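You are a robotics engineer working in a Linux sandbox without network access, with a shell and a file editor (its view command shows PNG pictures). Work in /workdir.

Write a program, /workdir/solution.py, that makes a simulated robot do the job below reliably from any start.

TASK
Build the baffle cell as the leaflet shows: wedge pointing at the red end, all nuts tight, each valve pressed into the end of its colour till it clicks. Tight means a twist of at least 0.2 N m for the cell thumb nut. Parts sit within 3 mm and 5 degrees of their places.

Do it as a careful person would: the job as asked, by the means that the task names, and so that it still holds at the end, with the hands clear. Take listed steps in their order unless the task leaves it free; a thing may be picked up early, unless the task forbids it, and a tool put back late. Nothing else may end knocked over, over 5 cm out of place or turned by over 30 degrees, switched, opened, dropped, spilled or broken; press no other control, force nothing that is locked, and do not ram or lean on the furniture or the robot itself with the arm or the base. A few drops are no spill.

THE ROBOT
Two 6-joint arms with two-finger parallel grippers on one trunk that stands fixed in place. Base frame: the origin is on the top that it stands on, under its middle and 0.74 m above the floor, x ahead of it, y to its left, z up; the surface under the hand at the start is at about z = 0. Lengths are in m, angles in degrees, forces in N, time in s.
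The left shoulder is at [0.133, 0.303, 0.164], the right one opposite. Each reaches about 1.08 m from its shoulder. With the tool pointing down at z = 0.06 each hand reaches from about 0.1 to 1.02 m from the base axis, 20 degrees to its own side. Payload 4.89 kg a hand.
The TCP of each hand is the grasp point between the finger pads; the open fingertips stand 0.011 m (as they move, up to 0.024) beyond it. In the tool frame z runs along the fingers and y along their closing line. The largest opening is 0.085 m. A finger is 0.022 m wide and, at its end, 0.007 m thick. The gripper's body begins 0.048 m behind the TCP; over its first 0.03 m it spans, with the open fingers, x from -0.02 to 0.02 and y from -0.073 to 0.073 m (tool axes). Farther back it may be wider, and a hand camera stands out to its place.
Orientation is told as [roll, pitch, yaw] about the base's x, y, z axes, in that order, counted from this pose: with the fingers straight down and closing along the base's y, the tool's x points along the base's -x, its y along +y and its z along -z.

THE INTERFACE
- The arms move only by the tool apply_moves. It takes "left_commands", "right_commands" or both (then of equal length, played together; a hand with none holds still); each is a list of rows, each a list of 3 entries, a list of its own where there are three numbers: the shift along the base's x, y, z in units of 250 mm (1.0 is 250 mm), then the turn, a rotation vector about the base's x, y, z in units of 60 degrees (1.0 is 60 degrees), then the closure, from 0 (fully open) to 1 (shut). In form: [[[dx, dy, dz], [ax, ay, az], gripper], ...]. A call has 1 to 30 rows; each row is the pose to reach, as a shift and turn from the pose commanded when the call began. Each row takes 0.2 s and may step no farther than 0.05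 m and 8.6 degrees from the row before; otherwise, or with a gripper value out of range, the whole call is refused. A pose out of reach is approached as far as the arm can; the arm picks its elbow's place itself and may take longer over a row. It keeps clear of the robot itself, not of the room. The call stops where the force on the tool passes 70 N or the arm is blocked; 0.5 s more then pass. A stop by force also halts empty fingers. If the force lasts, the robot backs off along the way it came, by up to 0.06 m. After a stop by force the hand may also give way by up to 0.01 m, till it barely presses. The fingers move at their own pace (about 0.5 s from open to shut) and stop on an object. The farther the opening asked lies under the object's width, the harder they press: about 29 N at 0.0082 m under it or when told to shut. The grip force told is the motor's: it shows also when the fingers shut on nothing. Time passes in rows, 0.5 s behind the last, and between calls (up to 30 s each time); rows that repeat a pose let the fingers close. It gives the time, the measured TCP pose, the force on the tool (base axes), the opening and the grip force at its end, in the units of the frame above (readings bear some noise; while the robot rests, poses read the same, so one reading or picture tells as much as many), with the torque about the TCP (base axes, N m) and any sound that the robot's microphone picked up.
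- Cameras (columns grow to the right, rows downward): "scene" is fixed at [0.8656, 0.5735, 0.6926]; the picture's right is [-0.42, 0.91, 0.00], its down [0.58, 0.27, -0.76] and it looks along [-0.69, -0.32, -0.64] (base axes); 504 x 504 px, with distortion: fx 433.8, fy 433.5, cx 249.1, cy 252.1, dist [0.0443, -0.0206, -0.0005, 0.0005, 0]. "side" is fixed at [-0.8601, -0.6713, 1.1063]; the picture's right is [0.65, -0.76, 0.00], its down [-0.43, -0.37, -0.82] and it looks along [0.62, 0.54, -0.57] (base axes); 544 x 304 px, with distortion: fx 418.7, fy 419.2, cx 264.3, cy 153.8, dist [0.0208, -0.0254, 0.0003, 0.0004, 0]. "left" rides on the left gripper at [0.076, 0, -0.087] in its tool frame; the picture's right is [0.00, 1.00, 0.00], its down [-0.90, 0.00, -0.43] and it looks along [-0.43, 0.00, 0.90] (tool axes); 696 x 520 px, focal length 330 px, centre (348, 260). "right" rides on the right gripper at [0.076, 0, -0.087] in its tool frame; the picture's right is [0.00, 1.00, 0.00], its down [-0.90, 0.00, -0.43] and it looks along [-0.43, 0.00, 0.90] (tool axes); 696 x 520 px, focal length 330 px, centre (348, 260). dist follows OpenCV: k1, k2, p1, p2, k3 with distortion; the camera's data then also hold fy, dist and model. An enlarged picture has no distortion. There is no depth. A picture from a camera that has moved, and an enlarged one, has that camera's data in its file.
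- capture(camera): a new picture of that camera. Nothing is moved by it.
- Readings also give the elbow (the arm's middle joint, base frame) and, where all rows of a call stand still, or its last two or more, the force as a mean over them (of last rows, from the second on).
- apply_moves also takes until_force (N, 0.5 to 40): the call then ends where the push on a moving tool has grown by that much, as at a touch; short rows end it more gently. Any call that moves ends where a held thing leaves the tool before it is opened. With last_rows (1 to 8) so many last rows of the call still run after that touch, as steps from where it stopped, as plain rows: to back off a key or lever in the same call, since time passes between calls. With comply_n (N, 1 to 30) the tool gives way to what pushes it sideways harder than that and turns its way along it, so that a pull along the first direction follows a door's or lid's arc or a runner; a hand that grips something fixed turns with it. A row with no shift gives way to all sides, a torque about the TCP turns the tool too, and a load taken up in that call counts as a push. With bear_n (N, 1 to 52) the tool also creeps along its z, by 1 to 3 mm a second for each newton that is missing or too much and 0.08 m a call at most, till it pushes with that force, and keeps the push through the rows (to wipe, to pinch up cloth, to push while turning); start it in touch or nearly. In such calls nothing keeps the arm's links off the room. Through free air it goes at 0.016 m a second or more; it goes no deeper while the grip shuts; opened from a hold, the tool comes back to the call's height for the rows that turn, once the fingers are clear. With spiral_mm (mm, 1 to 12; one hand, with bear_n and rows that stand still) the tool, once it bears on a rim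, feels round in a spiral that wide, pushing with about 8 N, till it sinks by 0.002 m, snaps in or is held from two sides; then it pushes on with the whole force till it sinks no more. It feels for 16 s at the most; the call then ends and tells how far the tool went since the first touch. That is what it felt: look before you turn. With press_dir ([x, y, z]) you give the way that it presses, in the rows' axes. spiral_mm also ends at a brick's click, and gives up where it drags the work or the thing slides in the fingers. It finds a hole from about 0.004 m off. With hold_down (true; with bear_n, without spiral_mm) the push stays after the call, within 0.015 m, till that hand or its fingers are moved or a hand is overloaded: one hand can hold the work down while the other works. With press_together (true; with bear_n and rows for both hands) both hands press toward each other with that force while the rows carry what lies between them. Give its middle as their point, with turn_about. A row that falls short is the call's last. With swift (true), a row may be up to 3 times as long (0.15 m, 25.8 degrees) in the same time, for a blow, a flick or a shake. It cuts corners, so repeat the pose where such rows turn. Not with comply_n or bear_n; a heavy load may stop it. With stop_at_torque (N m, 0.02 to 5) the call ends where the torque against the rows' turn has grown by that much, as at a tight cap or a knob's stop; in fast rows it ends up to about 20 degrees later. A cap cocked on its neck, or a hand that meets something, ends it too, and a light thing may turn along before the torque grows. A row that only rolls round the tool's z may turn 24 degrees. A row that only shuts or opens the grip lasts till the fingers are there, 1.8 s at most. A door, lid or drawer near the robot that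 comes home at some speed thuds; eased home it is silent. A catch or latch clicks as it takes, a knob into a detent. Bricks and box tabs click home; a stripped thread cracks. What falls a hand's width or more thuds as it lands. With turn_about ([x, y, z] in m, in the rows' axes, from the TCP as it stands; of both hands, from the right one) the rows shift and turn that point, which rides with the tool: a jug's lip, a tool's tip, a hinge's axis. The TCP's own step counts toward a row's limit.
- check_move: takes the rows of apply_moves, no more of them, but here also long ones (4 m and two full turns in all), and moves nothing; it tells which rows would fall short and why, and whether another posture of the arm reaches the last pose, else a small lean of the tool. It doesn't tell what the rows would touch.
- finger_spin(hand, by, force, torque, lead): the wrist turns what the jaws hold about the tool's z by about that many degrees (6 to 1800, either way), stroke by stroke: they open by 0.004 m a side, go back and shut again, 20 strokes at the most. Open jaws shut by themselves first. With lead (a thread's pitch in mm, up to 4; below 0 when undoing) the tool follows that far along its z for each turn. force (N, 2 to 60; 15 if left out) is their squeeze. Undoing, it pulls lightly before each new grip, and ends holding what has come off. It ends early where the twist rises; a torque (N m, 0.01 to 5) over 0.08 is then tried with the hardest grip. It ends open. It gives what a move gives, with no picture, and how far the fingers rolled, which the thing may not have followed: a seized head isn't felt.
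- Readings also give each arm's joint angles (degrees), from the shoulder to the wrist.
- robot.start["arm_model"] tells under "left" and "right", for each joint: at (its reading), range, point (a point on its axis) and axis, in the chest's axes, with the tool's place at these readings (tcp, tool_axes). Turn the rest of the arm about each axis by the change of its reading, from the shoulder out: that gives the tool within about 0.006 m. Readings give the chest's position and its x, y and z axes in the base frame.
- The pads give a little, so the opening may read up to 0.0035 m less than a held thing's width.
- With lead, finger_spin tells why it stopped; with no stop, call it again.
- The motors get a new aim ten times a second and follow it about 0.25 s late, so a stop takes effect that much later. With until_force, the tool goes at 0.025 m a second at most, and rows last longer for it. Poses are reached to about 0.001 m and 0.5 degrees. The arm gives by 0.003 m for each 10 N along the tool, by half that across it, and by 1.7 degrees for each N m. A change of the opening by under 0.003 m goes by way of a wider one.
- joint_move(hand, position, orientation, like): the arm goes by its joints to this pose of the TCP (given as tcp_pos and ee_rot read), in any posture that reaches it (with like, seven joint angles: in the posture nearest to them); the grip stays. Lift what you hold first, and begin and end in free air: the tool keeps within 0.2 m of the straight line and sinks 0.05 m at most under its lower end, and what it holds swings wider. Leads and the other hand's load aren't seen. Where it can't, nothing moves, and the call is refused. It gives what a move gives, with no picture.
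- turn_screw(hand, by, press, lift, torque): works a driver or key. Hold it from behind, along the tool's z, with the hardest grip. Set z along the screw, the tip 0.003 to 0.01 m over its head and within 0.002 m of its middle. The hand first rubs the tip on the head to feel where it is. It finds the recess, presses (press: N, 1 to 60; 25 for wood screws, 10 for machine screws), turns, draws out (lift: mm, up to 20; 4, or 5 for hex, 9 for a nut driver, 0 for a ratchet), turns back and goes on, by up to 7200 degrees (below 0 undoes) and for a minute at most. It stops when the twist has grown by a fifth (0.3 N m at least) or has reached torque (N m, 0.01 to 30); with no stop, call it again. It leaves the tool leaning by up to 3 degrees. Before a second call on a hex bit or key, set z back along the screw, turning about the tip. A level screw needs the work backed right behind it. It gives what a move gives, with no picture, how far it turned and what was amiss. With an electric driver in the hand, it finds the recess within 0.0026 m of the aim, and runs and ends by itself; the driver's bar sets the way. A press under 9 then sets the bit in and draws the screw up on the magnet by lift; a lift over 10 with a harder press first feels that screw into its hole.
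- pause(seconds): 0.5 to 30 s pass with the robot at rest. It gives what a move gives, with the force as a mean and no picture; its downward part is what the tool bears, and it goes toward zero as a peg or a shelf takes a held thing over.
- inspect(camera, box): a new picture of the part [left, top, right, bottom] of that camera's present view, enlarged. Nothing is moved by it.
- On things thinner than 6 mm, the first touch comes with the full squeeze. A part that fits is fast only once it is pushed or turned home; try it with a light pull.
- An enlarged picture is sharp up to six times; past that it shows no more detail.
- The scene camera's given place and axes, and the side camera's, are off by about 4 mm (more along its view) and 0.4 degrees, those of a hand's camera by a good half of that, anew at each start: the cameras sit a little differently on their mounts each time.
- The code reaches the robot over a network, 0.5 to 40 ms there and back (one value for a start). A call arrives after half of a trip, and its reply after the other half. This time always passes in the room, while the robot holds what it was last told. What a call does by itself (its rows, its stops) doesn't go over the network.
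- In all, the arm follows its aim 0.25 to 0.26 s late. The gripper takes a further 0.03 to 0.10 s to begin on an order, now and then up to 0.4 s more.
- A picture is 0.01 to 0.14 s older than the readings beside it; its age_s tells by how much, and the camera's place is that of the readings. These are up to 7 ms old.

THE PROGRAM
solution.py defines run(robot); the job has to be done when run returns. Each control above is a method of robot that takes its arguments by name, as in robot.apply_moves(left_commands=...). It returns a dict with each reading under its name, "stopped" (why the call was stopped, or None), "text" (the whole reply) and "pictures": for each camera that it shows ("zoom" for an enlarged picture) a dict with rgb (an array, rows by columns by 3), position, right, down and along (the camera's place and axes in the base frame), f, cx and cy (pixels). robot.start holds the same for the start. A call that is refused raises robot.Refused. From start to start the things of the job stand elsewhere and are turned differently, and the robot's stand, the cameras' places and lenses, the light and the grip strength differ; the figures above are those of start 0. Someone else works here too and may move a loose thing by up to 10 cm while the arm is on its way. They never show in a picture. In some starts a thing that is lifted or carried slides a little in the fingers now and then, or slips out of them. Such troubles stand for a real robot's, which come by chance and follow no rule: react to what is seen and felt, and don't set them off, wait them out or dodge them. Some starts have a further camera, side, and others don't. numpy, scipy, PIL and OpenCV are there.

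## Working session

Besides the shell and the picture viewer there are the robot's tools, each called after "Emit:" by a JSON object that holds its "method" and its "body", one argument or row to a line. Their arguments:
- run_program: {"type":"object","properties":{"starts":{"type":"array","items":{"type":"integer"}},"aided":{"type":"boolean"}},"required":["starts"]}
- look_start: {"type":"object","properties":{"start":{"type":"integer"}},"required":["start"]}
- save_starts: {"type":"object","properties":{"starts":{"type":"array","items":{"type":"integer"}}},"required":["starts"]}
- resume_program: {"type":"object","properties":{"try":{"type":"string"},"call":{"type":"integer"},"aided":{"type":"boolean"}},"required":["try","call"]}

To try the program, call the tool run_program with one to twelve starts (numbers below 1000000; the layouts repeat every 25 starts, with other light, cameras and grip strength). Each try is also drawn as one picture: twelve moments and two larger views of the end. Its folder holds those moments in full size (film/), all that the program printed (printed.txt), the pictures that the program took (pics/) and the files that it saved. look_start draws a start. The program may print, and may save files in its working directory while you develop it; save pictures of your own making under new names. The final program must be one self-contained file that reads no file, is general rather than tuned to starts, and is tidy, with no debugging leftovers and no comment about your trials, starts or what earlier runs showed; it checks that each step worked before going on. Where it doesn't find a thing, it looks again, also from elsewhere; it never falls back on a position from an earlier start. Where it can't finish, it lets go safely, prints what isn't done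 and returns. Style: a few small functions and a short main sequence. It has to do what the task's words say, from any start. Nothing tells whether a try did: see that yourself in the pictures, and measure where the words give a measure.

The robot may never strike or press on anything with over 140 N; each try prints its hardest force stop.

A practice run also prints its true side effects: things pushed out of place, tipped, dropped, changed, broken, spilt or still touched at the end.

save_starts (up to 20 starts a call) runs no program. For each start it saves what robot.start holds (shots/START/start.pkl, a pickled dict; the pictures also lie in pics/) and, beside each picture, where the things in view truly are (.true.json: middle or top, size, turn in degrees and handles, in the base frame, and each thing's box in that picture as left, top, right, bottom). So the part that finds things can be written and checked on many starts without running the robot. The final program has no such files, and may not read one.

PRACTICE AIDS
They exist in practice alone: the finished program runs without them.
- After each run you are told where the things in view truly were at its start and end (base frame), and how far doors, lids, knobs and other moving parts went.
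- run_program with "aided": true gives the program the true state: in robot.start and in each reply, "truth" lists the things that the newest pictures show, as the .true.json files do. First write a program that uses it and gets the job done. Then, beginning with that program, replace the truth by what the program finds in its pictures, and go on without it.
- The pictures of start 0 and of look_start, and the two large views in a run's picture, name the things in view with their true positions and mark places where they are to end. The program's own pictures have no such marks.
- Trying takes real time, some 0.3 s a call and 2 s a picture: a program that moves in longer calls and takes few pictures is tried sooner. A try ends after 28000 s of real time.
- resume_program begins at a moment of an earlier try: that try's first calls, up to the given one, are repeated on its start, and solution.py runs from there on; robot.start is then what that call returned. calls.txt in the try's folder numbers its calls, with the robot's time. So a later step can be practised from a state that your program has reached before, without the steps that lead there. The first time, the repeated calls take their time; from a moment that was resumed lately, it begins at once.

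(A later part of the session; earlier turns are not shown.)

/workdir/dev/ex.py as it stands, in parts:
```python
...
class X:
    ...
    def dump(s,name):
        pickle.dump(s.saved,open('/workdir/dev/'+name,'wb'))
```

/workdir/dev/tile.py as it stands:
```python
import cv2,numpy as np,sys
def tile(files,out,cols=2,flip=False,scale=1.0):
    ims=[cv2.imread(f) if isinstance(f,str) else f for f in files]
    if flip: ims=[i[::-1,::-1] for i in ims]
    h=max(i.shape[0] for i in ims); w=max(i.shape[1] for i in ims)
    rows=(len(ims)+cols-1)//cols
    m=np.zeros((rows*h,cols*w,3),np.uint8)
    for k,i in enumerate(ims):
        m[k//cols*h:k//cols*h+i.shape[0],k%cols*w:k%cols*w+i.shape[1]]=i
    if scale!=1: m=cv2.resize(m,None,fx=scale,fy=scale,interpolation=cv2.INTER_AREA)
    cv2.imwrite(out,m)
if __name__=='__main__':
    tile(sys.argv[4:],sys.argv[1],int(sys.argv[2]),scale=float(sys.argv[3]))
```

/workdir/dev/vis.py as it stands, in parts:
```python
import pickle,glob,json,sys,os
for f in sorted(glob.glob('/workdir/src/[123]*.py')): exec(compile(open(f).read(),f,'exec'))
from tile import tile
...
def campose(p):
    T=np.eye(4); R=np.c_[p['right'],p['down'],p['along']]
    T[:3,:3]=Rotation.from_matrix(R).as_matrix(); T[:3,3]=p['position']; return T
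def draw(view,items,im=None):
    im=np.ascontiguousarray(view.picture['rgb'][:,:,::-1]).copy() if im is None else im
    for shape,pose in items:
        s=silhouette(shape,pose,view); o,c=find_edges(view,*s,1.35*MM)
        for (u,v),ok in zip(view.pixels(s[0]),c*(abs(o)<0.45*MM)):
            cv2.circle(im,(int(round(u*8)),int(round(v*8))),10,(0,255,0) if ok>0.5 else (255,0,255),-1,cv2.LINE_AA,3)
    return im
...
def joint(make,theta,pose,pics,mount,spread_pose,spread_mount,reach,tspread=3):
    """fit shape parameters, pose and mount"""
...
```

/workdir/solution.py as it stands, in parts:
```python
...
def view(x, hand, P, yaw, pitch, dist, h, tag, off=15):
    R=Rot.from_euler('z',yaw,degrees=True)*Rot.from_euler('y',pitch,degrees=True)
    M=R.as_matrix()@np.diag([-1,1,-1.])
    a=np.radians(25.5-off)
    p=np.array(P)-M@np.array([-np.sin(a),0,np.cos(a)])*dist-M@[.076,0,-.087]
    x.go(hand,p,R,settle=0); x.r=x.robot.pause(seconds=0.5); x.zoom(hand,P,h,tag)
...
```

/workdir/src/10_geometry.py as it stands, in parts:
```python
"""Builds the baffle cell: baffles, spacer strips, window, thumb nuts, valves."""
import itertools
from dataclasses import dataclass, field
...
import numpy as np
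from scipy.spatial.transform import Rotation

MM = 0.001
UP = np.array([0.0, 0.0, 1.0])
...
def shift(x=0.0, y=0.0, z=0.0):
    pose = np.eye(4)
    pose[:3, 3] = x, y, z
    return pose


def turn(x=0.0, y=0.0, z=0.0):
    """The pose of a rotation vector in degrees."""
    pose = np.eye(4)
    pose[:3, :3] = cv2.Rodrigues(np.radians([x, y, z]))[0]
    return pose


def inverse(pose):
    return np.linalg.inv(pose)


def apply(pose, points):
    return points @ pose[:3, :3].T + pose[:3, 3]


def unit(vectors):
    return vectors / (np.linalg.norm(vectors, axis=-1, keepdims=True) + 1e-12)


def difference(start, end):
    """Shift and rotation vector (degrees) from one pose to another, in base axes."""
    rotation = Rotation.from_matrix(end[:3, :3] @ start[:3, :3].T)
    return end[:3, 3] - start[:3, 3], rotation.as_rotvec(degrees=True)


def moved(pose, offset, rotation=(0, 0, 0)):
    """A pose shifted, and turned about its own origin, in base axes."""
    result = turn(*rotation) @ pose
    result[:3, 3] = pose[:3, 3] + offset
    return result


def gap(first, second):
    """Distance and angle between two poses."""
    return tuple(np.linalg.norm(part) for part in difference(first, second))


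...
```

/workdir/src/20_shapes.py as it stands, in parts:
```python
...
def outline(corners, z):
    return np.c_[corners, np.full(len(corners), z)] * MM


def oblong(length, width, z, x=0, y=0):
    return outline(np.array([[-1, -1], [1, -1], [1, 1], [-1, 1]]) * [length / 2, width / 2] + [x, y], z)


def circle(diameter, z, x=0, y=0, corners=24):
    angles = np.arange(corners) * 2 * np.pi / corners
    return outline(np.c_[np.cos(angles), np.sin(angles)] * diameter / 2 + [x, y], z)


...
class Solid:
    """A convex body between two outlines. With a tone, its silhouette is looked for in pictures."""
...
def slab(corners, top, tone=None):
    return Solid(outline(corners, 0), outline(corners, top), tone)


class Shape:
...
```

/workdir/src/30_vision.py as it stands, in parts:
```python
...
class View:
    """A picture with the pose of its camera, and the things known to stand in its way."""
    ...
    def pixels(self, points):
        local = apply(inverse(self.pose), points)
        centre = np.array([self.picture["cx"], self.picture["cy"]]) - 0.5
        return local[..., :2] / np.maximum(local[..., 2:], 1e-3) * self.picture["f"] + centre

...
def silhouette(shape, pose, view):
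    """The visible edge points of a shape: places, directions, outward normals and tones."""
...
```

```bash
cd /workdir; cat > dev/g1.py <<'E'
from vis import *
S=pickle.load(open('/workdir/dev/geo2.pkl','rb'))
cal={}
for hand in ('right','left'):
  pics=[s for s in S if s['tag'] in('baseend','keys') and s['hand']==hand]
  def mk(bx,bl,bw,pz,bz,px,pd,ptop):
    return Shape([box(280,100,0,pz),box(bl,bw,pz,bz,-bx,0,'red'),box(bl,bw,pz,bz,bx,0,'blue'),rod(pd,bz,ptop,-px,0,'green'),rod(pd,bz,ptop,px,0,'yellow')]+[rod(8,pz,51,x,y) for x in (-78,78) for y in (-33,33)])
  th=dict(bx=120,bl=38,bw=88,pz=12,bz=30,px=120,pd=18,ptop=34)
  th,pose,mount,views=joint(mk,th,shift(.291,.094,0)@turn(z=103),pics,np.eye(4),[9,9,0,0,0,9],[3,3,3,1,1,1],5*MM)
  cal[hand]=(pose,mount)
  def mk2(sx,sy,sd,sz,kx,kl,kw,kz,pl,pw,hd,sc,pz):
    t=th
    return Shape([box(pl,pw,0,pz),box(t['bl'],t['bw'],t['pz'],t['bz'],-t['bx']),box(t['bl'],t['bw'],t['pz'],t['bz'],t['bx'])]+[rod(sd,t['pz'],sz-1,x,y,'edge') for x in (-sx,sx) for y in (-sy,sy)]+[box(kl,kw,pz,kz,x,0,'edge') for x in (-kx,0,kx)],
      [Rim(circle(sc,sz,x,y),'edge') for x in (-sx,sx) for y in (-sy,sy)]+[Rim(oblong(kl-.6,kw-.6,kz,x),'edge') for x in (-kx,0,kx)]+[Rim(circle(hd,t['ptop'],x),'edge') for x in (-t['px'],t['px'])]+[Rim(oblong(pl,pw,pz),'edge')])
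  t2,_,_,views=joint(mk2,dict(sx=78,sy=33,sd=8,sz=51,kx=52,kl=10,kw=4,kz=18,pl=280,pw=100,hd=12,sc=6,pz=12),pose,pics,mount,[0]*6,[0]*6,2.5*MM)
  if hand=='right':
    tile([draw(views[9],[(mk(**th),pose),(mk2(**t2),pose)])]+[s['rgb'][::-1,::-1,::-1] for s in S if s['tag']=='pole']+[[s['rgb'][:,:,::-1] for s in S if s['tag']=='window'][2]],'/workdir/dev/a.png',2)
pickle.dump(cal,open('/workdir/dev/cal3.pkl','wb'))
E
cd dev; time python3 g1.py
```

```text
mad 0.116 pose [290.898  95.015   0.   ] [ -0.      0.    102.866] mount [-0.09   1.905 -2.749] [-0.126  0.071 -0.19 ] match [0.79 0.47 1.   1.   0.86 0.87 0.94 0.99 0.   0.   0.  ]
{'bx': 120.11, 'bl': 38.55, 'bw': 87.61, 'pz': 12.17, 'bz': 30.46, 'px': 120.19, 'pd': 18.61, 'ptop': 34.59}
mad 0.132 pose [290.898  95.015  -0.   ] [  0.      0.    102.866] mount [-0.09   1.905 -2.749] [-0.126  0.071 -0.19 ] match [0.86 0.56 0.91 0.73 0.85 0.87 0.91 0.94 0.97 0.74 0.91]
{'sx': 78.05, 'sy': 33.05, 'sd': 7.76, 'sz': 50.54, 'kx': 52.0, 'kl': 9.68, 'kw': 3.71, 'kz': 18.49, 'pl': 278.95, 'pw': 98.25, 'hd': 13.0, 'sc': 6.04, 'pz': 12.57}
mad 0.1 pose [290.728  94.356   0.   ] [  0.     -0.    102.798] mount [-3.659  0.95  -1.382] [ 0.131 -0.031 -0.43 ] match [0.9  0.98 1.   0.75 0.88 0.9  0.97]
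{'bx': 120.13, 'bl': 38.62, 'bw': 87.43, 'pz': 13.12, 'bz': 31.14, 'px': 120.2, 'pd': 18.7, 'ptop': 34.99}
mad 0.094 pose [290.728  94.356   0.   ] [  0.     -0.    102.798] mount [-3.659  0.95  -1.382] [ 0.131 -0.031 -0.43 ] match [0.9  0.83 0.85 0.86 0.95 0.93 0.93]
{'sx': 78.02, 'sy': 33.1, 'sd': 7.76, 'sz': 50.99, 'kx': 51.92, 'kl': 9.36, 'kw': 3.64, 'kz': 18.37, 'pl': 278.89, 'pw': 98.7, 'hd': 12.95, 'sc': 6.06, 'pz': 12.45}
real	0m26.017s
user	0m27.361s
sys	0m0.272s
```

View /workdir/dev/a.png

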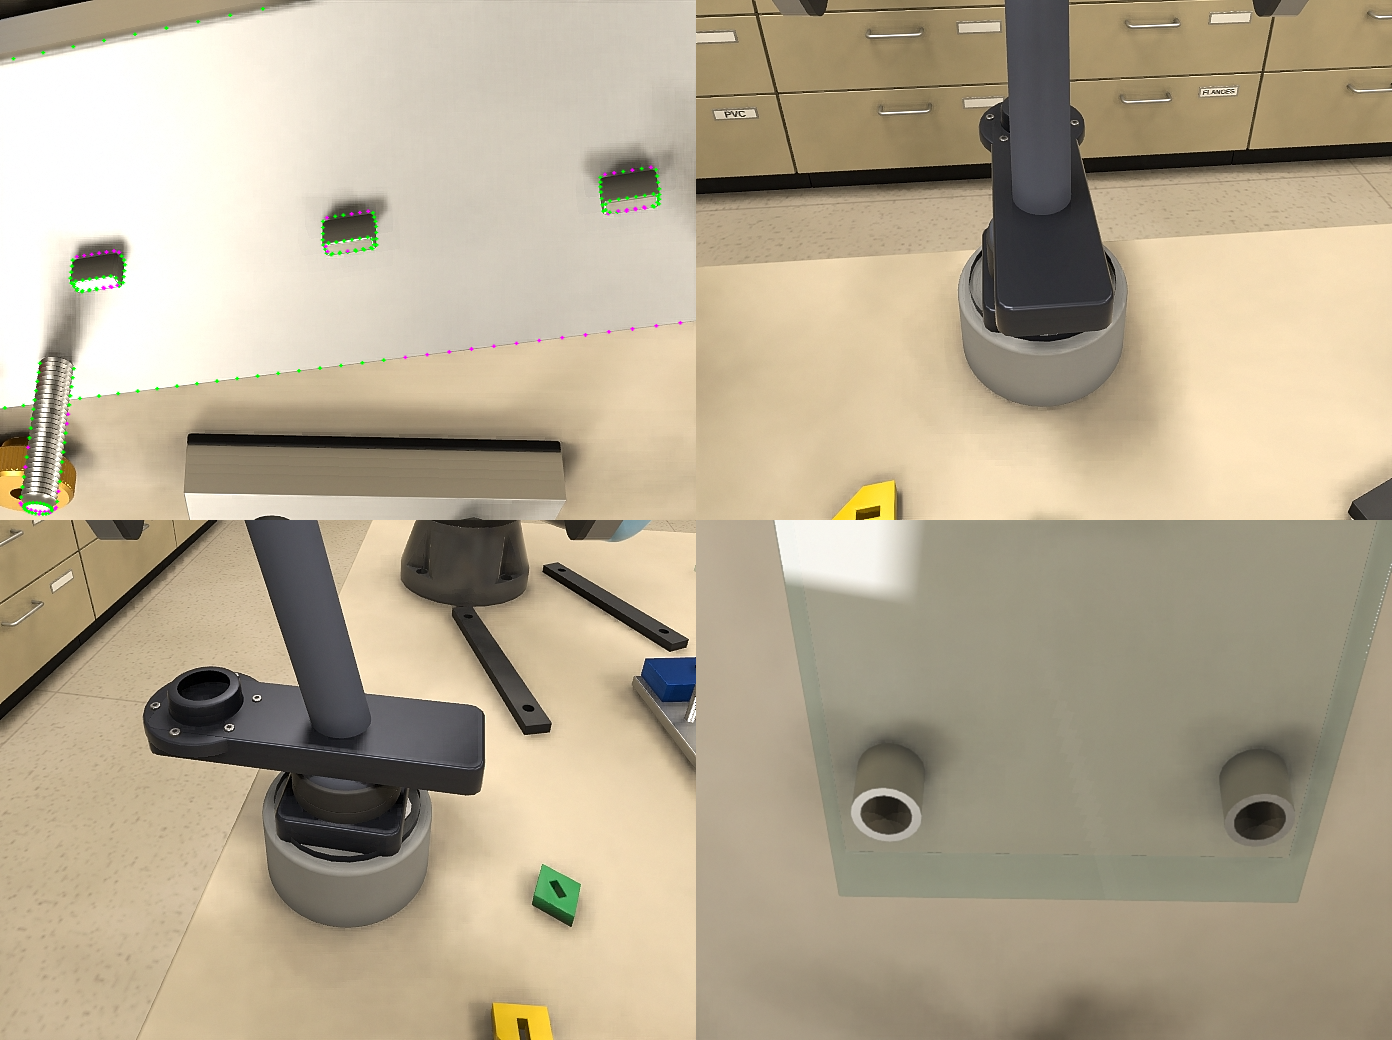

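```bash
cd /workdir/dev; cat > g2.py <<'E'
from vis import *
S=pickle.load(open('/workdir/dev/geo.pkl','rb'))+pickle.load(open('/workdir/dev/geo2.pkl','rb'))
cal=pickle.load(open('/workdir/dev/cal3.pkl','rb'))
out=[]
def do(tag,mk,th,x,y,yaw,show=0,free=[9,9,0.5,0,0,9]):
    pics=[s for s in S if s['tag']==tag]; print(tag)
    th,pose,_,views=joint(mk,th,shift(x,y,0)@turn(z=yaw),pics,cal[pics[0]['hand']][1],free,[0]*6,4*MM)
    out.append(draw(views[show],[(mk(**th),pose)])); return th,pose,views
sl=lambda l,w,x=0:[Rim(oblong(l,w,10,x),'edge')]
do('wedge',lambda a,b,c,w,l,sw:Shape([slab([[-a,0],[-b,-w],[c,-w],[c,w],[-b,w]],10,'yellow')],sl(l,sw)),dict(a=17,b=3,c=12,w=13,l=11.5,sw=5),.101-.0003,-.093+.0035,96)
do('diamond',lambda a,w,l,sw:Shape([slab([[-a,0],[0,-w],[a,0],[0,w]],10,'green')],sl(l,sw)),dict(a=18,w=15,l=11.5,sw=5),.125,-.009,114)
do('bar',lambda a,w,l,sw:Shape([box(a,w,0,10,tone='orange')],sl(l,sw)),dict(a=18,w=32,l=11.5,sw=5),.156,-.104,-37)
do('strip',lambda a,w,hx,hd:Shape([box(a,w,0,10,tone='dark')],[Rim(circle(hd,10,x),'edge') for x in (-hx,hx)]),dict(a=198,w=22,hx=78,hd=9),.218,.376,-58)
do('nut',lambda d,z0,z1,hd,top,td:Shape([rod(d,z0,z1,tone='yellow'),rod(16,0,z0)],[Rim(circle(hd,top),'edge'),Rim(circle(td,top),'edge')]),dict(d=27,z0=5,z1=14,hd=8.5,top=15,td=24),.261,-.161,0,free=[9,9,0,0,0,0])
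def mw(l,w,t,sx,sy,so,si,sz,kd,kz):
    return Shape([box(l,w,0,t,tone='green'),rod(kd,t,kz,tone='edge')]+[rod(so,t,sz,x,y,'edge') for x in (-sx,sx) for y in (-sy,sy)],[Rim(circle(si,sz,x,y),'dark') for x in (-sx,sx) for y in (-sy,sy)])
do('window',mw,dict(l=198,w=88,t=6,sx=78,sy=33,so=13,si=9,sz=18,kd=22,kz=29),.400,.401,-81,show=1,free=[9,9,0,0,0,9])
def mv(cd,c0,c1,b,b0,b1,sd,sl,sz,st,h0):
    R=turn(x=-90)
    return Shape([rod(cd,c0,c1,tone='red'),box(b,b,b0,b1,tone='edge'),Solid(apply(R,circle(sd,b/2,0,-sz)),apply(R,circle(sd,sl,0,-sz)),'edge'),rod(st,2,h0,tone='edge'),Solid(circle(17,h0,corners=6),circle(17,b0,corners=6))])
do('valve',mv,dict(cd=21,c0=43,c1=56.5,b=16,b0=19,b1=39,sd=6.5,sl=20.5,sz=30,st=10,h0=13),.4165,.230,5,show=1,free=[9,9,0,0,0,9])
do('stand',lambda l,w,hx,hd:Shape([box(l,w,0,20,tone='edge')],[Rim(circle(hd,20,x),'dark') for x in (-hx,hx)]),dict(l=110,w=40,hx=30,hd=11),.42,.103,-93)
tile(out,'/workdir/dev/a.png',3,scale=0.72)
E
python3 g2.py
```

```text
wedge
mad 0.067 pose [100.586 -89.388  -0.323] [-0.     0.    96.108] mount [-0.09   1.905 -2.749] [-0.126  0.071 -0.19 ] match [0.98 1.  ]
{'a': 16.7, 'b': 2.82, 'c': 11.91, 'w': 12.92, 'l': 10.95, 'sw': 4.74}
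diamond
mad 0.067 pose [124.379  -8.996   0.303] [ -0.      0.    113.847] mount [-0.09   1.905 -2.749] [-0.126  0.071 -0.19 ] match [0.73 0.89]
{'a': 17.58, 'w': 14.67, 'l': 10.98, 'sw': 4.88}
bar
mad 0.023 pose [ 155.273 -104.393    0.053] [  0.      0.    -37.077] mount [-0.09   1.905 -2.749] [-0.126  0.071 -0.19 ] match [1.   0.96]
{'a': 17.57, 'w': 31.69, 'l': 10.93, 'sw': 4.96}
strip
mad 0.057 pose [216.913 376.815  -0.011] [ -0.     -0.    -57.707] mount [-3.659  0.95  -1.382] [ 0.131 -0.031 -0.43 ] match [1. 1.]
{'a': 198.17, 'w': 21.22, 'hx': 78.25, 'hd': 9.37}
nut
mad 0.147 pose [ 260.584 -161.187    0.   ] [-0.  0. -0.] mount [-0.09   1.905 -2.749] [-0.126  0.071 -0.19 ] match [0.74 0.7  0.78]
{'d': 26.95, 'z0': 6.04, 'z1': 14.34, 'hd': 8.71, 'top': 15.26, 'td': 26.26}
window
mad 0.143 pose [398.99  401.573   0.   ] [ -0.      0.    -80.567] mount [-3.659  0.95  -1.382] [ 0.131 -0.031 -0.43 ] match [0.65 0.57 0.61 0.69 0.67 0.66 0.59 0.45]
{'l': 197.86, 'w': 87.82, 't': 12.38, 'sx': 78.06, 'sy': 33.06, 'so': 8.75, 'si': 8.76, 'sz': 12.46, 'kd': 21.84, 'kz': 29.39}
valve
mad 0.139 pose [415.927 230.192   0.   ] [-0.    -0.     3.794] mount [-0.09   1.905 -2.749] [-0.126  0.071 -0.19 ] match [0.81 0.8  0.81 0.65]
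{'cd': 20.56, 'c0': 43.81, 'c1': 56.05, 'b': 15.25, 'b0': 19.47, 'b1': 38.46, 'sd': 0.15, 'sl': 20.43, 'sz': 30.77, 'st': 7.42, 'h0': 13.0}
stand
mad 0.064 pose [419.152 102.683  -0.001] [ -0.     -0.    -92.696] mount [-0.09   1.905 -2.749] [-0.126  0.071 -0.19 ] match [0.74 0.72]
{'l': 109.13, 'w': 39.09, 'hx': 30.0, 'hd': 11.87}
```

View /workdir/dev/a.png

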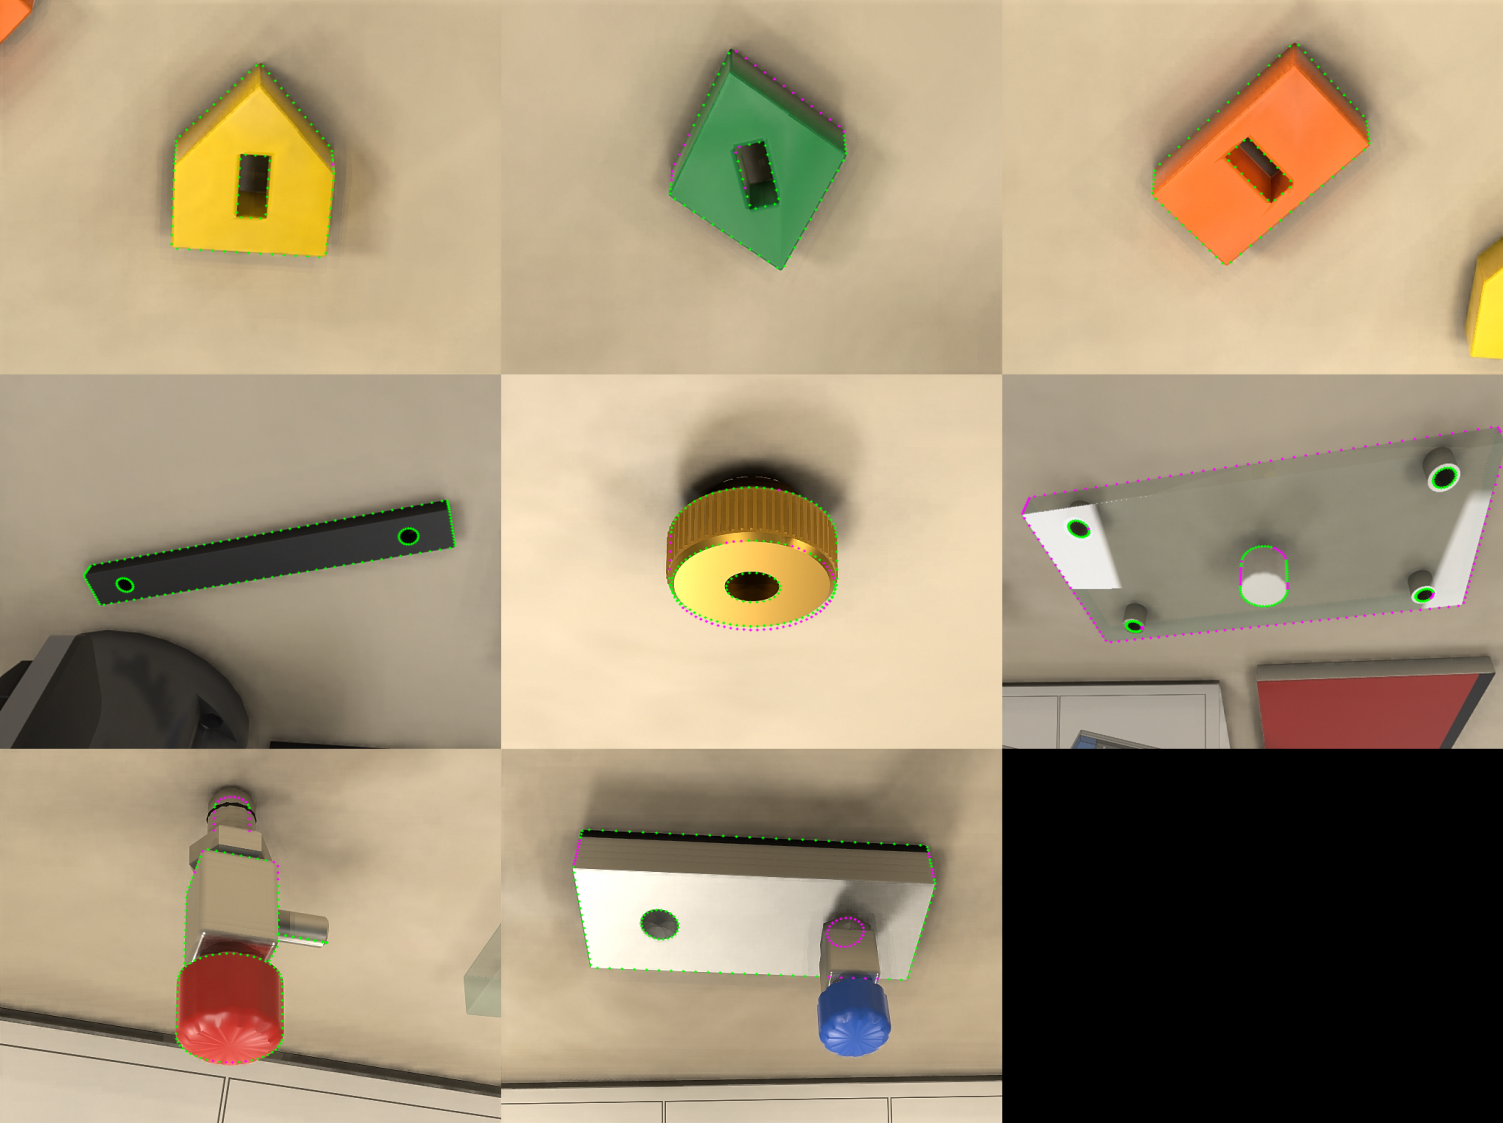

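```bash
cd /workdir/dev; cat > g3.py <<'E'
from vis import *
S=pickle.load(open('/workdir/dev/geo.pkl','rb'))+pickle.load(open('/workdir/dev/geo2.pkl','rb'))
cal=pickle.load(open('/workdir/dev/cal3.pkl','rb'))
V=lambda s:View(s,campose(s)@cal[s['hand']][1])
def wire(v,shape,pose):
    im=np.ascontiguousarray(v.picture['rgb'][:,:,::-1]).copy()
    for u,w in v.pixels(silhouette(shape,pose,v)[0]): cv2.circle(im,(int(u),int(w)),1,(0,255,0),-1)
    return im
R=turn(x=-90); e='edge'
valve=Shape([rod(20.6,43.7,56,tone=e),Solid(circle(20.6,56),circle(13,58),e),box(15.4,15.4,19,39,tone=e),Solid(apply(R,circle(7,7.7,0,-31)),apply(R,circle(7,20.5,0,-31)),e),rod(10,2,14,tone=e),Solid(circle(18,14,corners=6),circle(18,19,corners=6),e)])
out=[wire(V(s),valve,shift(.41593,.23019,0)@turn(z=4.5))[::-1,::-1][40:500,180:520] for s in S if s['tag']=='valve']
body=Shape([rod(90,0,42,tone=e),box(160,50,76,94,tone=e),rod(28,94,500,tone=e)])
o2=[wire(V(s),body,np.eye(4))[::-1,::-1][:460,:680] for s in S if s['tag']=='pole'][1:]
cv2.imwrite('/workdir/dev/a.png',np.vstack([np.hstack(out),np.hstack(o2)]))
st=pickle.load(open('/workdir/shots/4/start.pkl','rb'))
ims=[]
for s,c in ((4,'scene'),(15,'scene'),(0,'side')):
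    p=pickle.load(open(f'/workdir/shots/{s}/start.pkl','rb'))['pictures'][c]
    ims.append(wire(View(p,campose(p)),body,np.eye(4)))
tile(ims,'/workdir/dev/b.png',3,scale=0.8)
E
python3 g3.py
```

```text
(no output)
```

View /workdir/dev/a.png

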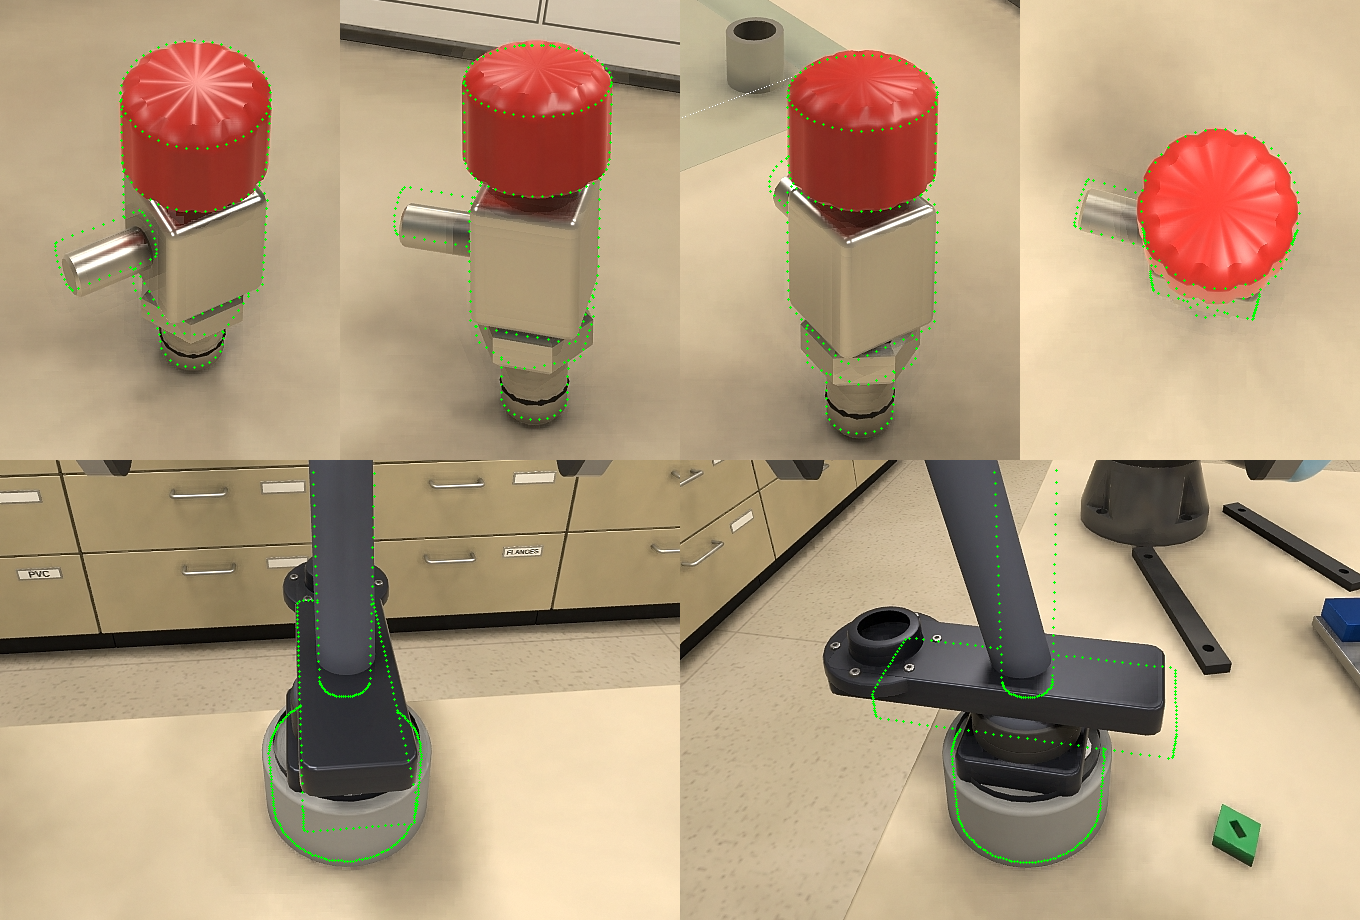

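View /workdir/dev/b.png

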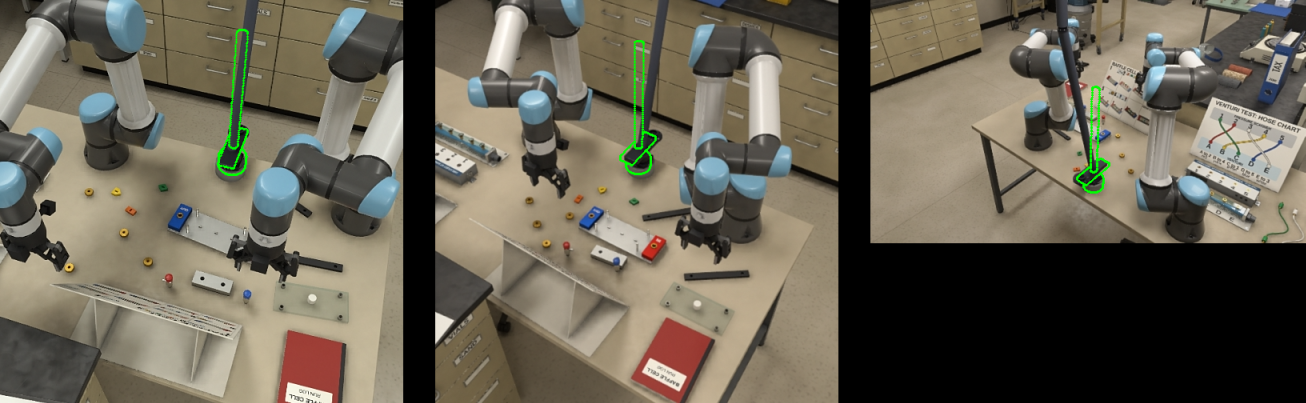

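```bash
cd /workdir; cat > src/25_parts.py <<'E'
# ---------------------------------------------------------------- the parts, as the leaflet draws them
# The cell's x runs from the red end to the blue end. Each part's origin is on its underside.

STUDS = [(x, y) for x in (-78, 78) for y in (-33, 33)]
PLATE_TOP, KEY_TOP, PORT_TOP, STUD_TOP = 13, 19, 35, 51
ALL_ROUND = range(0, 360, 15)


@dataclass(frozen=True, eq=False)
class Kind:
    name: str
    shape: Shape
    tone: str                 # what it is found by
    patch: list               # outlines that have that tone from above
    alike: tuple = (0, 180)   # turns that leave it looking the same
    grips: tuple = ()         # (place along x in mm, turn of the closing line from y, width in mm)
    tips: float = 2           # height of the fingertips over its underside while held, mm


def valve_kind(colour):
    sideways = turn(x=-90)
    spout = Solid(apply(sideways, circle(6.4, 7.7, y=-29)), apply(sideways, circle(6.4, 20.3, y=-29)), "edge")
    shape = Shape([rod(20.6, 43.7, 56.5, tone=colour), box(15.4, 15.4, 20, 39, tone="edge"), spout,
                   rod(18, 13, 19), rod(10, 0, 13)])
    return Kind(f"{colour} valve", shape, colour, [circle(22, 52)], (0,),
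                tuple((0, angle, 21) for angle in ALL_ROUND), 43)


def baffle_kind(name, tone, corners, alike, grips):
    shape = Shape([slab(corners, 10, tone)], [Rim(oblong(11, 4.9, 10), "edge")])
    return Kind(name, shape, tone, [outline(corners, 7)], alike, grips)


CELL = Kind("cell base", Shape(
    [box(280, 100, 0, PLATE_TOP),
     box(38.5, 87.5, PLATE_TOP, 31, x=-120.1, tone="red"), rod(18.6, 31, PORT_TOP, x=-120.1, tone="green"),
     box(38.5, 87.5, PLATE_TOP, 31, x=120.1, tone="blue"), rod(18.6, 31, PORT_TOP, x=120.1, tone="yellow"),
     *[rod(7.8, PLATE_TOP, STUD_TOP - 0.7, x, y) for x, y in STUDS]]),
    "red", [oblong(38, 88, 28, x=-120)], (0,))
WEDGE = baffle_kind("wedge baffle", "yellow", [(-16.8, 0), (-2.9, -12.9), (11.9, -12.9), (11.9, 12.9), (-2.9, 12.9)],
                    (0,), ((4, 0, 26),))
DIAMOND = baffle_kind("diamond baffle", "green", [(-17.7, 0), (0, -14.8), (17.7, 0), (0, 14.8)],
                      (0, 180), ((0, 39.8, 23), (0, -39.8, 23)))
BAR = baffle_kind("bar baffle", "orange", [(-8.8, -15.8), (8.8, -15.8), (8.8, 15.8), (-8.8, 15.8)],
                  (0, 180), ((0, 90, 18), (0, 0, 32)))
STRIP = Kind("spacer strip",
             Shape([box(198, 21.5, 0, 10, tone="dark")], [Rim(circle(9.4, 10, x), "edge") for x in (-78, 78)]),
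             "dark", [oblong(198, 22, 7)], grips=tuple((x, 0, 22) for x in (-27, 27, -55, 55, -85, 85)), tips=2.5)
WINDOW = Kind("window", Shape(
    [box(198, 88, 0, 4), rod(21.8, 4, 29.5), *[rod(12, 4, 12.5, x, y) for x, y in STUDS]],
    [Rim(circle(21.8, 29.5), "light"), *[Rim(circle(8.8, 12.5, x, y), "dark") for x, y in STUDS]]),
    "dark", [circle(9, 12, x, y) for x, y in STUDS], grips=tuple((0, angle, 22) for angle in ALL_ROUND), tips=10)
NUT = Kind("thumb nut", Shape([rod(27, 5.5, 14.3, tone="yellow"), rod(16, 0, 5.5)], [Rim(circle(8.7, 15), "edge")]),
           "yellow", [circle(27, 11)], tuple(ALL_ROUND), tuple((0, angle, 27) for angle in ALL_ROUND), 4)
RED_VALVE, BLUE_VALVE = valve_kind("red"), valve_kind("blue")
STAND = Kind("fitting stand", Shape([box(110, 40, 0, 20)]), "grey", [oblong(110, 40, 20)])
LEAFLET = Kind("leaflet", Shape([Solid(oblong(195, 420, 0, x=97.5), oblong(10, 420, 268, x=140))]),
               "grey", [oblong(40, 420, 0, x=20)], (0,))
E
cat > src/40_body.py <<'E'
# ---------------------------------------------------------------- the robot's own body

DOWN = np.diag([-1.0, 1, -1, 1])                   # the tool's axes with the fingers straight down
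CAMERA = shift(0.0757, 0, -0.0872) @ turn(y=-25.5) @ turn(z=90)
FULL_OPENING = 0.085
UPPER_ARM, FOREARM, SHOULDER_ASIDE, WRIST_ASIDE, WRIST_AHEAD, HAND = 0.425, 0.392, 0.138, 0.134, 0.1, 0.242
LINK_RADII = np.repeat([0.072, 0.066, 0.056, 0.06, 0.046, 0.048, 0.048, 0.044], 6)
TRUNK = Shape([rod(100, 0, 90), box(190, 56, 85, 112, x=-20), Solid(circle(32, 110), circle(32, 900, x=-210))])


def fingertip_reach(opening):
    """How far the fingertips stand beyond the TCP."""
    return 0.0243 - 2.7 * (opening - 0.015) ** 2


@functools.cache
def hand_shape(opening):
    """The gripper in the tool frame, for an opening in whole mm. The camera comes last."""
    tip, inner = fingertip_reach(opening * MM) / MM, opening / 2
    fingers = [solid for side in (-1, 1) for solid in (
        box(22, 7.5, tip - 20, tip, y=side * (inner + 3.75)),
        box(22, 15, tip - 38, tip - 20, y=side * (inner + 7.5)),
        box(36, 30, -48, tip - 38, y=side * (inner + 14)))]
    return Shape([*fingers, box(40, 110 + 0.43 * opening, -90, -48), box(96, 76, -142, -80, x=-10),
                  box(42, 34, -120, -80, x=85)])


@functools.cache
def skin(shape):
    """Points spread over the edges of a shape, about 5 mm apart."""
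    points = np.vstack([shape.corners] + [solid.edges[:, :3] for solid in shape.solids])
    return points[np.unique(np.round(points / (5 * MM)), axis=0, return_index=True)[1]]


class Posture:
    """Where an arm's links lie for a tool pose, with the elbow up. side: 1 right arm, -1 left."""

    def __init__(self, foot, side, pose):
        fingers = pose[:3, 2]
        wrist = pose[:3, 3] - HAND * fingers
        out = wrist - foot
        self.radius = np.hypot(out[0], out[1])
        heading = np.arctan2(out[1], out[0]) - side * np.arcsin(min(1, WRIST_ASIDE / self.radius))
        ahead = np.array([np.cos(heading), np.sin(heading), 0])
        aside = side * np.array([-ahead[1], ahead[0], 0])
        self.neck = side * unit(np.cross(fingers, aside))
        self.roll = np.degrees(np.arctan2(self.neck @ pose[:3, 1], -self.neck @ pose[:3, 0]))
        knuckle = wrist - WRIST_AHEAD * self.neck
        forearm_end = knuckle - WRIST_ASIDE * aside
        span = np.linalg.norm(forearm_end - foot)
        cosine = (UPPER_ARM ** 2 + span ** 2 - FOREARM ** 2) / (2 * UPPER_ARM * span)
        rise = np.arctan2((forearm_end - foot)[2], (forearm_end - foot) @ ahead) + np.arccos(np.clip(cosine, -1, 1))
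        elbow = foot + UPPER_ARM * (np.cos(rise) * ahead + np.sin(rise) * UP)
        joints = np.array([foot * [1, 1, 0.2], foot, foot + SHOULDER_ASIDE * aside, elbow + SHOULDER_ASIDE * aside,
                           elbow, forearm_end, knuckle, wrist, wrist + 0.13 * fingers])
        shares = np.linspace(0, 1, 6)[:, None]
        self.balls = (joints[:-1, None] * (1 - shares) + joints[1:, None] * shares).reshape(-1, 3)
        self.possible = (self.radius > WRIST_ASIDE + 0.04 and 0.165 < span < 0.8 and abs(self.roll) < 168
                         and abs(heading) < 2.6 and abs(fingers @ aside) < 0.85 and self.neck @ ahead > 0)


def ball_gaps(points, balls, radii):
    """How far each point is from the nearest of some balls."""
    return (cdist(points, balls) - radii).min(1)
E
cat > src/50_arm.py <<'E'
# ---------------------------------------------------------------- driving an arm

class Setback(Exception):
    """A step did not go as it should."""


def between(start, end, share):
    offset, rotation = difference(start, end)
    return moved(start, offset * share, rotation * share)


def in_steps(start, poses, length, angle):
    """The straight ways through some poses, cut into steps no longer than a length and an angle."""
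    steps = []
    for first, second in zip([start, *poses], poses):
        count = int(max(np.divide(gap(first, second), (length, angle)))) + 1
        steps += [between(first, second, (i + 1) / count) for i in range(count)]
    return steps


def camera_pose(picture):
    pose = shift(*picture["position"])
    pose[:3, :3] = Rotation.from_matrix(np.c_[picture["right"], picture["down"], picture["along"]]).as_matrix()
    return pose


class Arm:
    """One arm with its gripper and camera. Its poses are told in the frame of its camera's readings."""

    def __init__(self, robot, name):
        self.robot, self.name, self.side = robot, name, 1 if name == "right" else -1
        self.foot = np.add(robot.start["chest position"], robot.start["arm_model"][name]["point"][0])
        self.mount = np.eye(4)                     # how the camera truly sits, from where it is said to
        self.calibrated = False
        self.bias = np.zeros(3)                    # from the TCP's reading to what the camera's reading implies
        self.closure = 0.0
        self.read(robot.start)

    def read(self, reply):
        self.reply = reply
        self.width = reply[f"{self.name}_grip_width"]
        self.pose = shift(*(reply[f"{self.name}_tcp_pos"] + self.bias))
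        self.pose[:3, :3] = Rotation.from_euler("xyz", reply[f"{self.name}_ee_rot"], degrees=True).as_matrix()
        self.pose = self.pose @ DOWN
        return reply

    def posture(self, pose):
        return Posture(self.foot, self.side, pose)

    def rows(self, poses):
        rows, last = [], np.zeros(3)
        for pose in poses:
            offset, rotation = difference(self.pose, pose)
            last = min(rotation, rotation - 360 * unit(rotation), key=lambda r: np.linalg.norm(r - last))
            rows.append([(offset / 0.25).tolist(), (last / 60).tolist(), float(self.closure)])
        return {f"{self.name}_commands": rows}

    def play(self, poses, **options):
        """One call through some poses; tells why it was stopped, if it was."""
        return self.read(self.robot.apply_moves(**self.rows(poses), **options))["stopped"]

    def reaches(self, poses):
        """Ask the robot whether it can follow some poses from where it stands."""
        poses = poses if len(poses) <= 30 else [poses[i] for i in np.linspace(0, len(poses) - 1, 30).astype(int)]
        try:
            return "fall short" not in self.robot.check_move(**self.rows(poses))["text"]
        except self.robot.Refused:
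            return False

    def follow(self, poses, step=0.04):
        """Move through free air and come to rest."""
        steps = in_steps(self.pose, poses, step, 7.5)
        steps += steps[-1:] * 4
        for first in range(0, len(steps), 30):
            stopped = self.play(steps[first:first + 30])
            if stopped:
                raise Setback(f"the {self.name} arm {stopped}")
        if gap(self.pose, poses[-1])[0] > 0.008:
            raise Setback(f"the {self.name} arm fell short")

    def feel(self, target, force, step=0.004):
        """Move slowly toward a pose; tells whether a touch ended the move."""
        return bool(self.play(in_steps(self.pose, [target], step, 3)[:30], until_force=force))

    def set_opening(self, opening):
        self.closure = float(np.clip(1 - opening / FULL_OPENING, 0, 1))
        self.play([self.pose] * 2)

    def view_at(self, pose, picture=None, screens=()):
        """What the camera sees with the tool at a pose; without a picture, only its field of view."""
        picture = picture or self.robot.start["pictures"][self.name]
        hand = Shape(hand_shape(round(self.width / MM)).solids[:-1])
        return View(picture, pose @ CAMERA @ self.mount, [(hand, pose), *screens])

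    def photograph(self, points=None, screens=()):
        """A picture from where the arm rests: the whole field, or enlarged round some points."""
        if points is None:
            picture = self.robot.capture(camera=self.name)["pictures"][self.name]
        else:
            field = self.view_at(self.pose)
            size = np.array(field.rgb.shape[1::-1])
            pixels = np.clip(field.pixels(points), 0, size)
            half = size * np.clip((np.ptp(pixels, axis=0) / size).max() / 2 + 0.02, 1 / 11, 0.5)
            middle = np.clip((pixels.min(0) + pixels.max(0)) / 2, half, size - half)
            window = np.r_[middle - half, middle + half].astype(int).tolist()
            picture = self.robot.inspect(camera=self.name, box=window)["pictures"]["zoom"]
        pose = camera_pose(picture) @ inverse(CAMERA)
        self.bias += pose[:3, 3] - self.pose[:3, 3]
        self.pose = pose
        return self.view_at(pose, picture, screens)
E
sed -i 's/^import itertools/import functools\nimport itertools/; s/^from scipy.spatial.transform import Rotation/from scipy.spatial.distance import cdist\nfrom scipy.spatial.transform import Rotation/' src/10_geometry.py
sed -i "s#src/\[123\]\*.py#src/[1-8]*.py#" dev/vis.py
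cd dev; python3 - <<'E'
from vis import *
print(CAMERA)
S=pickle.load(open('/workdir/dev/geo.pkl','rb'))+pickle.load(open('/workdir/dev/geo2.pkl','rb'))
class R: start=pickle.load(open('/workdir/shots/3/start.pkl','rb'))
for s in S[::9]:
    a=Arm(R,s['hand']); a.read(s['read']); p=a.posture(a.pose)
    print(s['hand'],round(p.roll,1),s['read'][s['hand']+'_joint angles'][-1],p.possible,(p.balls[17]+p.balls[23])/2,s['read'][s['hand']+'_elbow'],p.balls[17])
print(len(skin(hand_shape(30))),len(skin(WINDOW.shape)),len(skin(NUT.shape)))
E
```

```text
[[ 0.    -0.903 -0.431  0.076]
 [ 1.     0.     0.     0.   ]
 [ 0.    -0.431  0.903 -0.087]
 [ 0.     0.     0.     1.   ]]
right 49.3 49.4 True [ 0.076 -0.295  0.576] [0.1224, -0.3343, 0.5748] [ 0.024 -0.25   0.576]
right -64.8 -64.7 True [ 0.067 -0.29   0.574] [0.1165, -0.325, 0.5743] [ 0.01  -0.25   0.574]
right 41.7 41.7 True [ 0.128 -0.264  0.559] [0.1699, -0.3104, 0.5615] [ 0.081 -0.213  0.559]
right 29.4 29.5 True [ 0.187 -0.164  0.486] [0.2342, -0.2062, 0.4854] [ 0.135 -0.12   0.486]
right -125.0 -125.0 True [-0.104 -0.49   0.556] [-0.0577, -0.5342, 0.5565] [-0.153 -0.442  0.556]
right -87.4 -87.2 False [ 0.058 -0.351  0.589] [0.0604, -0.4144, 0.5907] [ 0.058 -0.282  0.589]
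right 57.8 57.9 True [ 0.074 -0.267  0.566] [0.1266, -0.3, 0.5653] [ 0.016 -0.23   0.566]
left -39.1 39.1 True [0.065 0.327 0.584] [0.1048, 0.3744, 0.5814] [0.021 0.273 0.584]
left 117.0 -117.0 True [-0.011  0.29   0.568] [-0.0442, 0.3408, 0.5682] [0.027 0.232 0.568]
680 424 96
```

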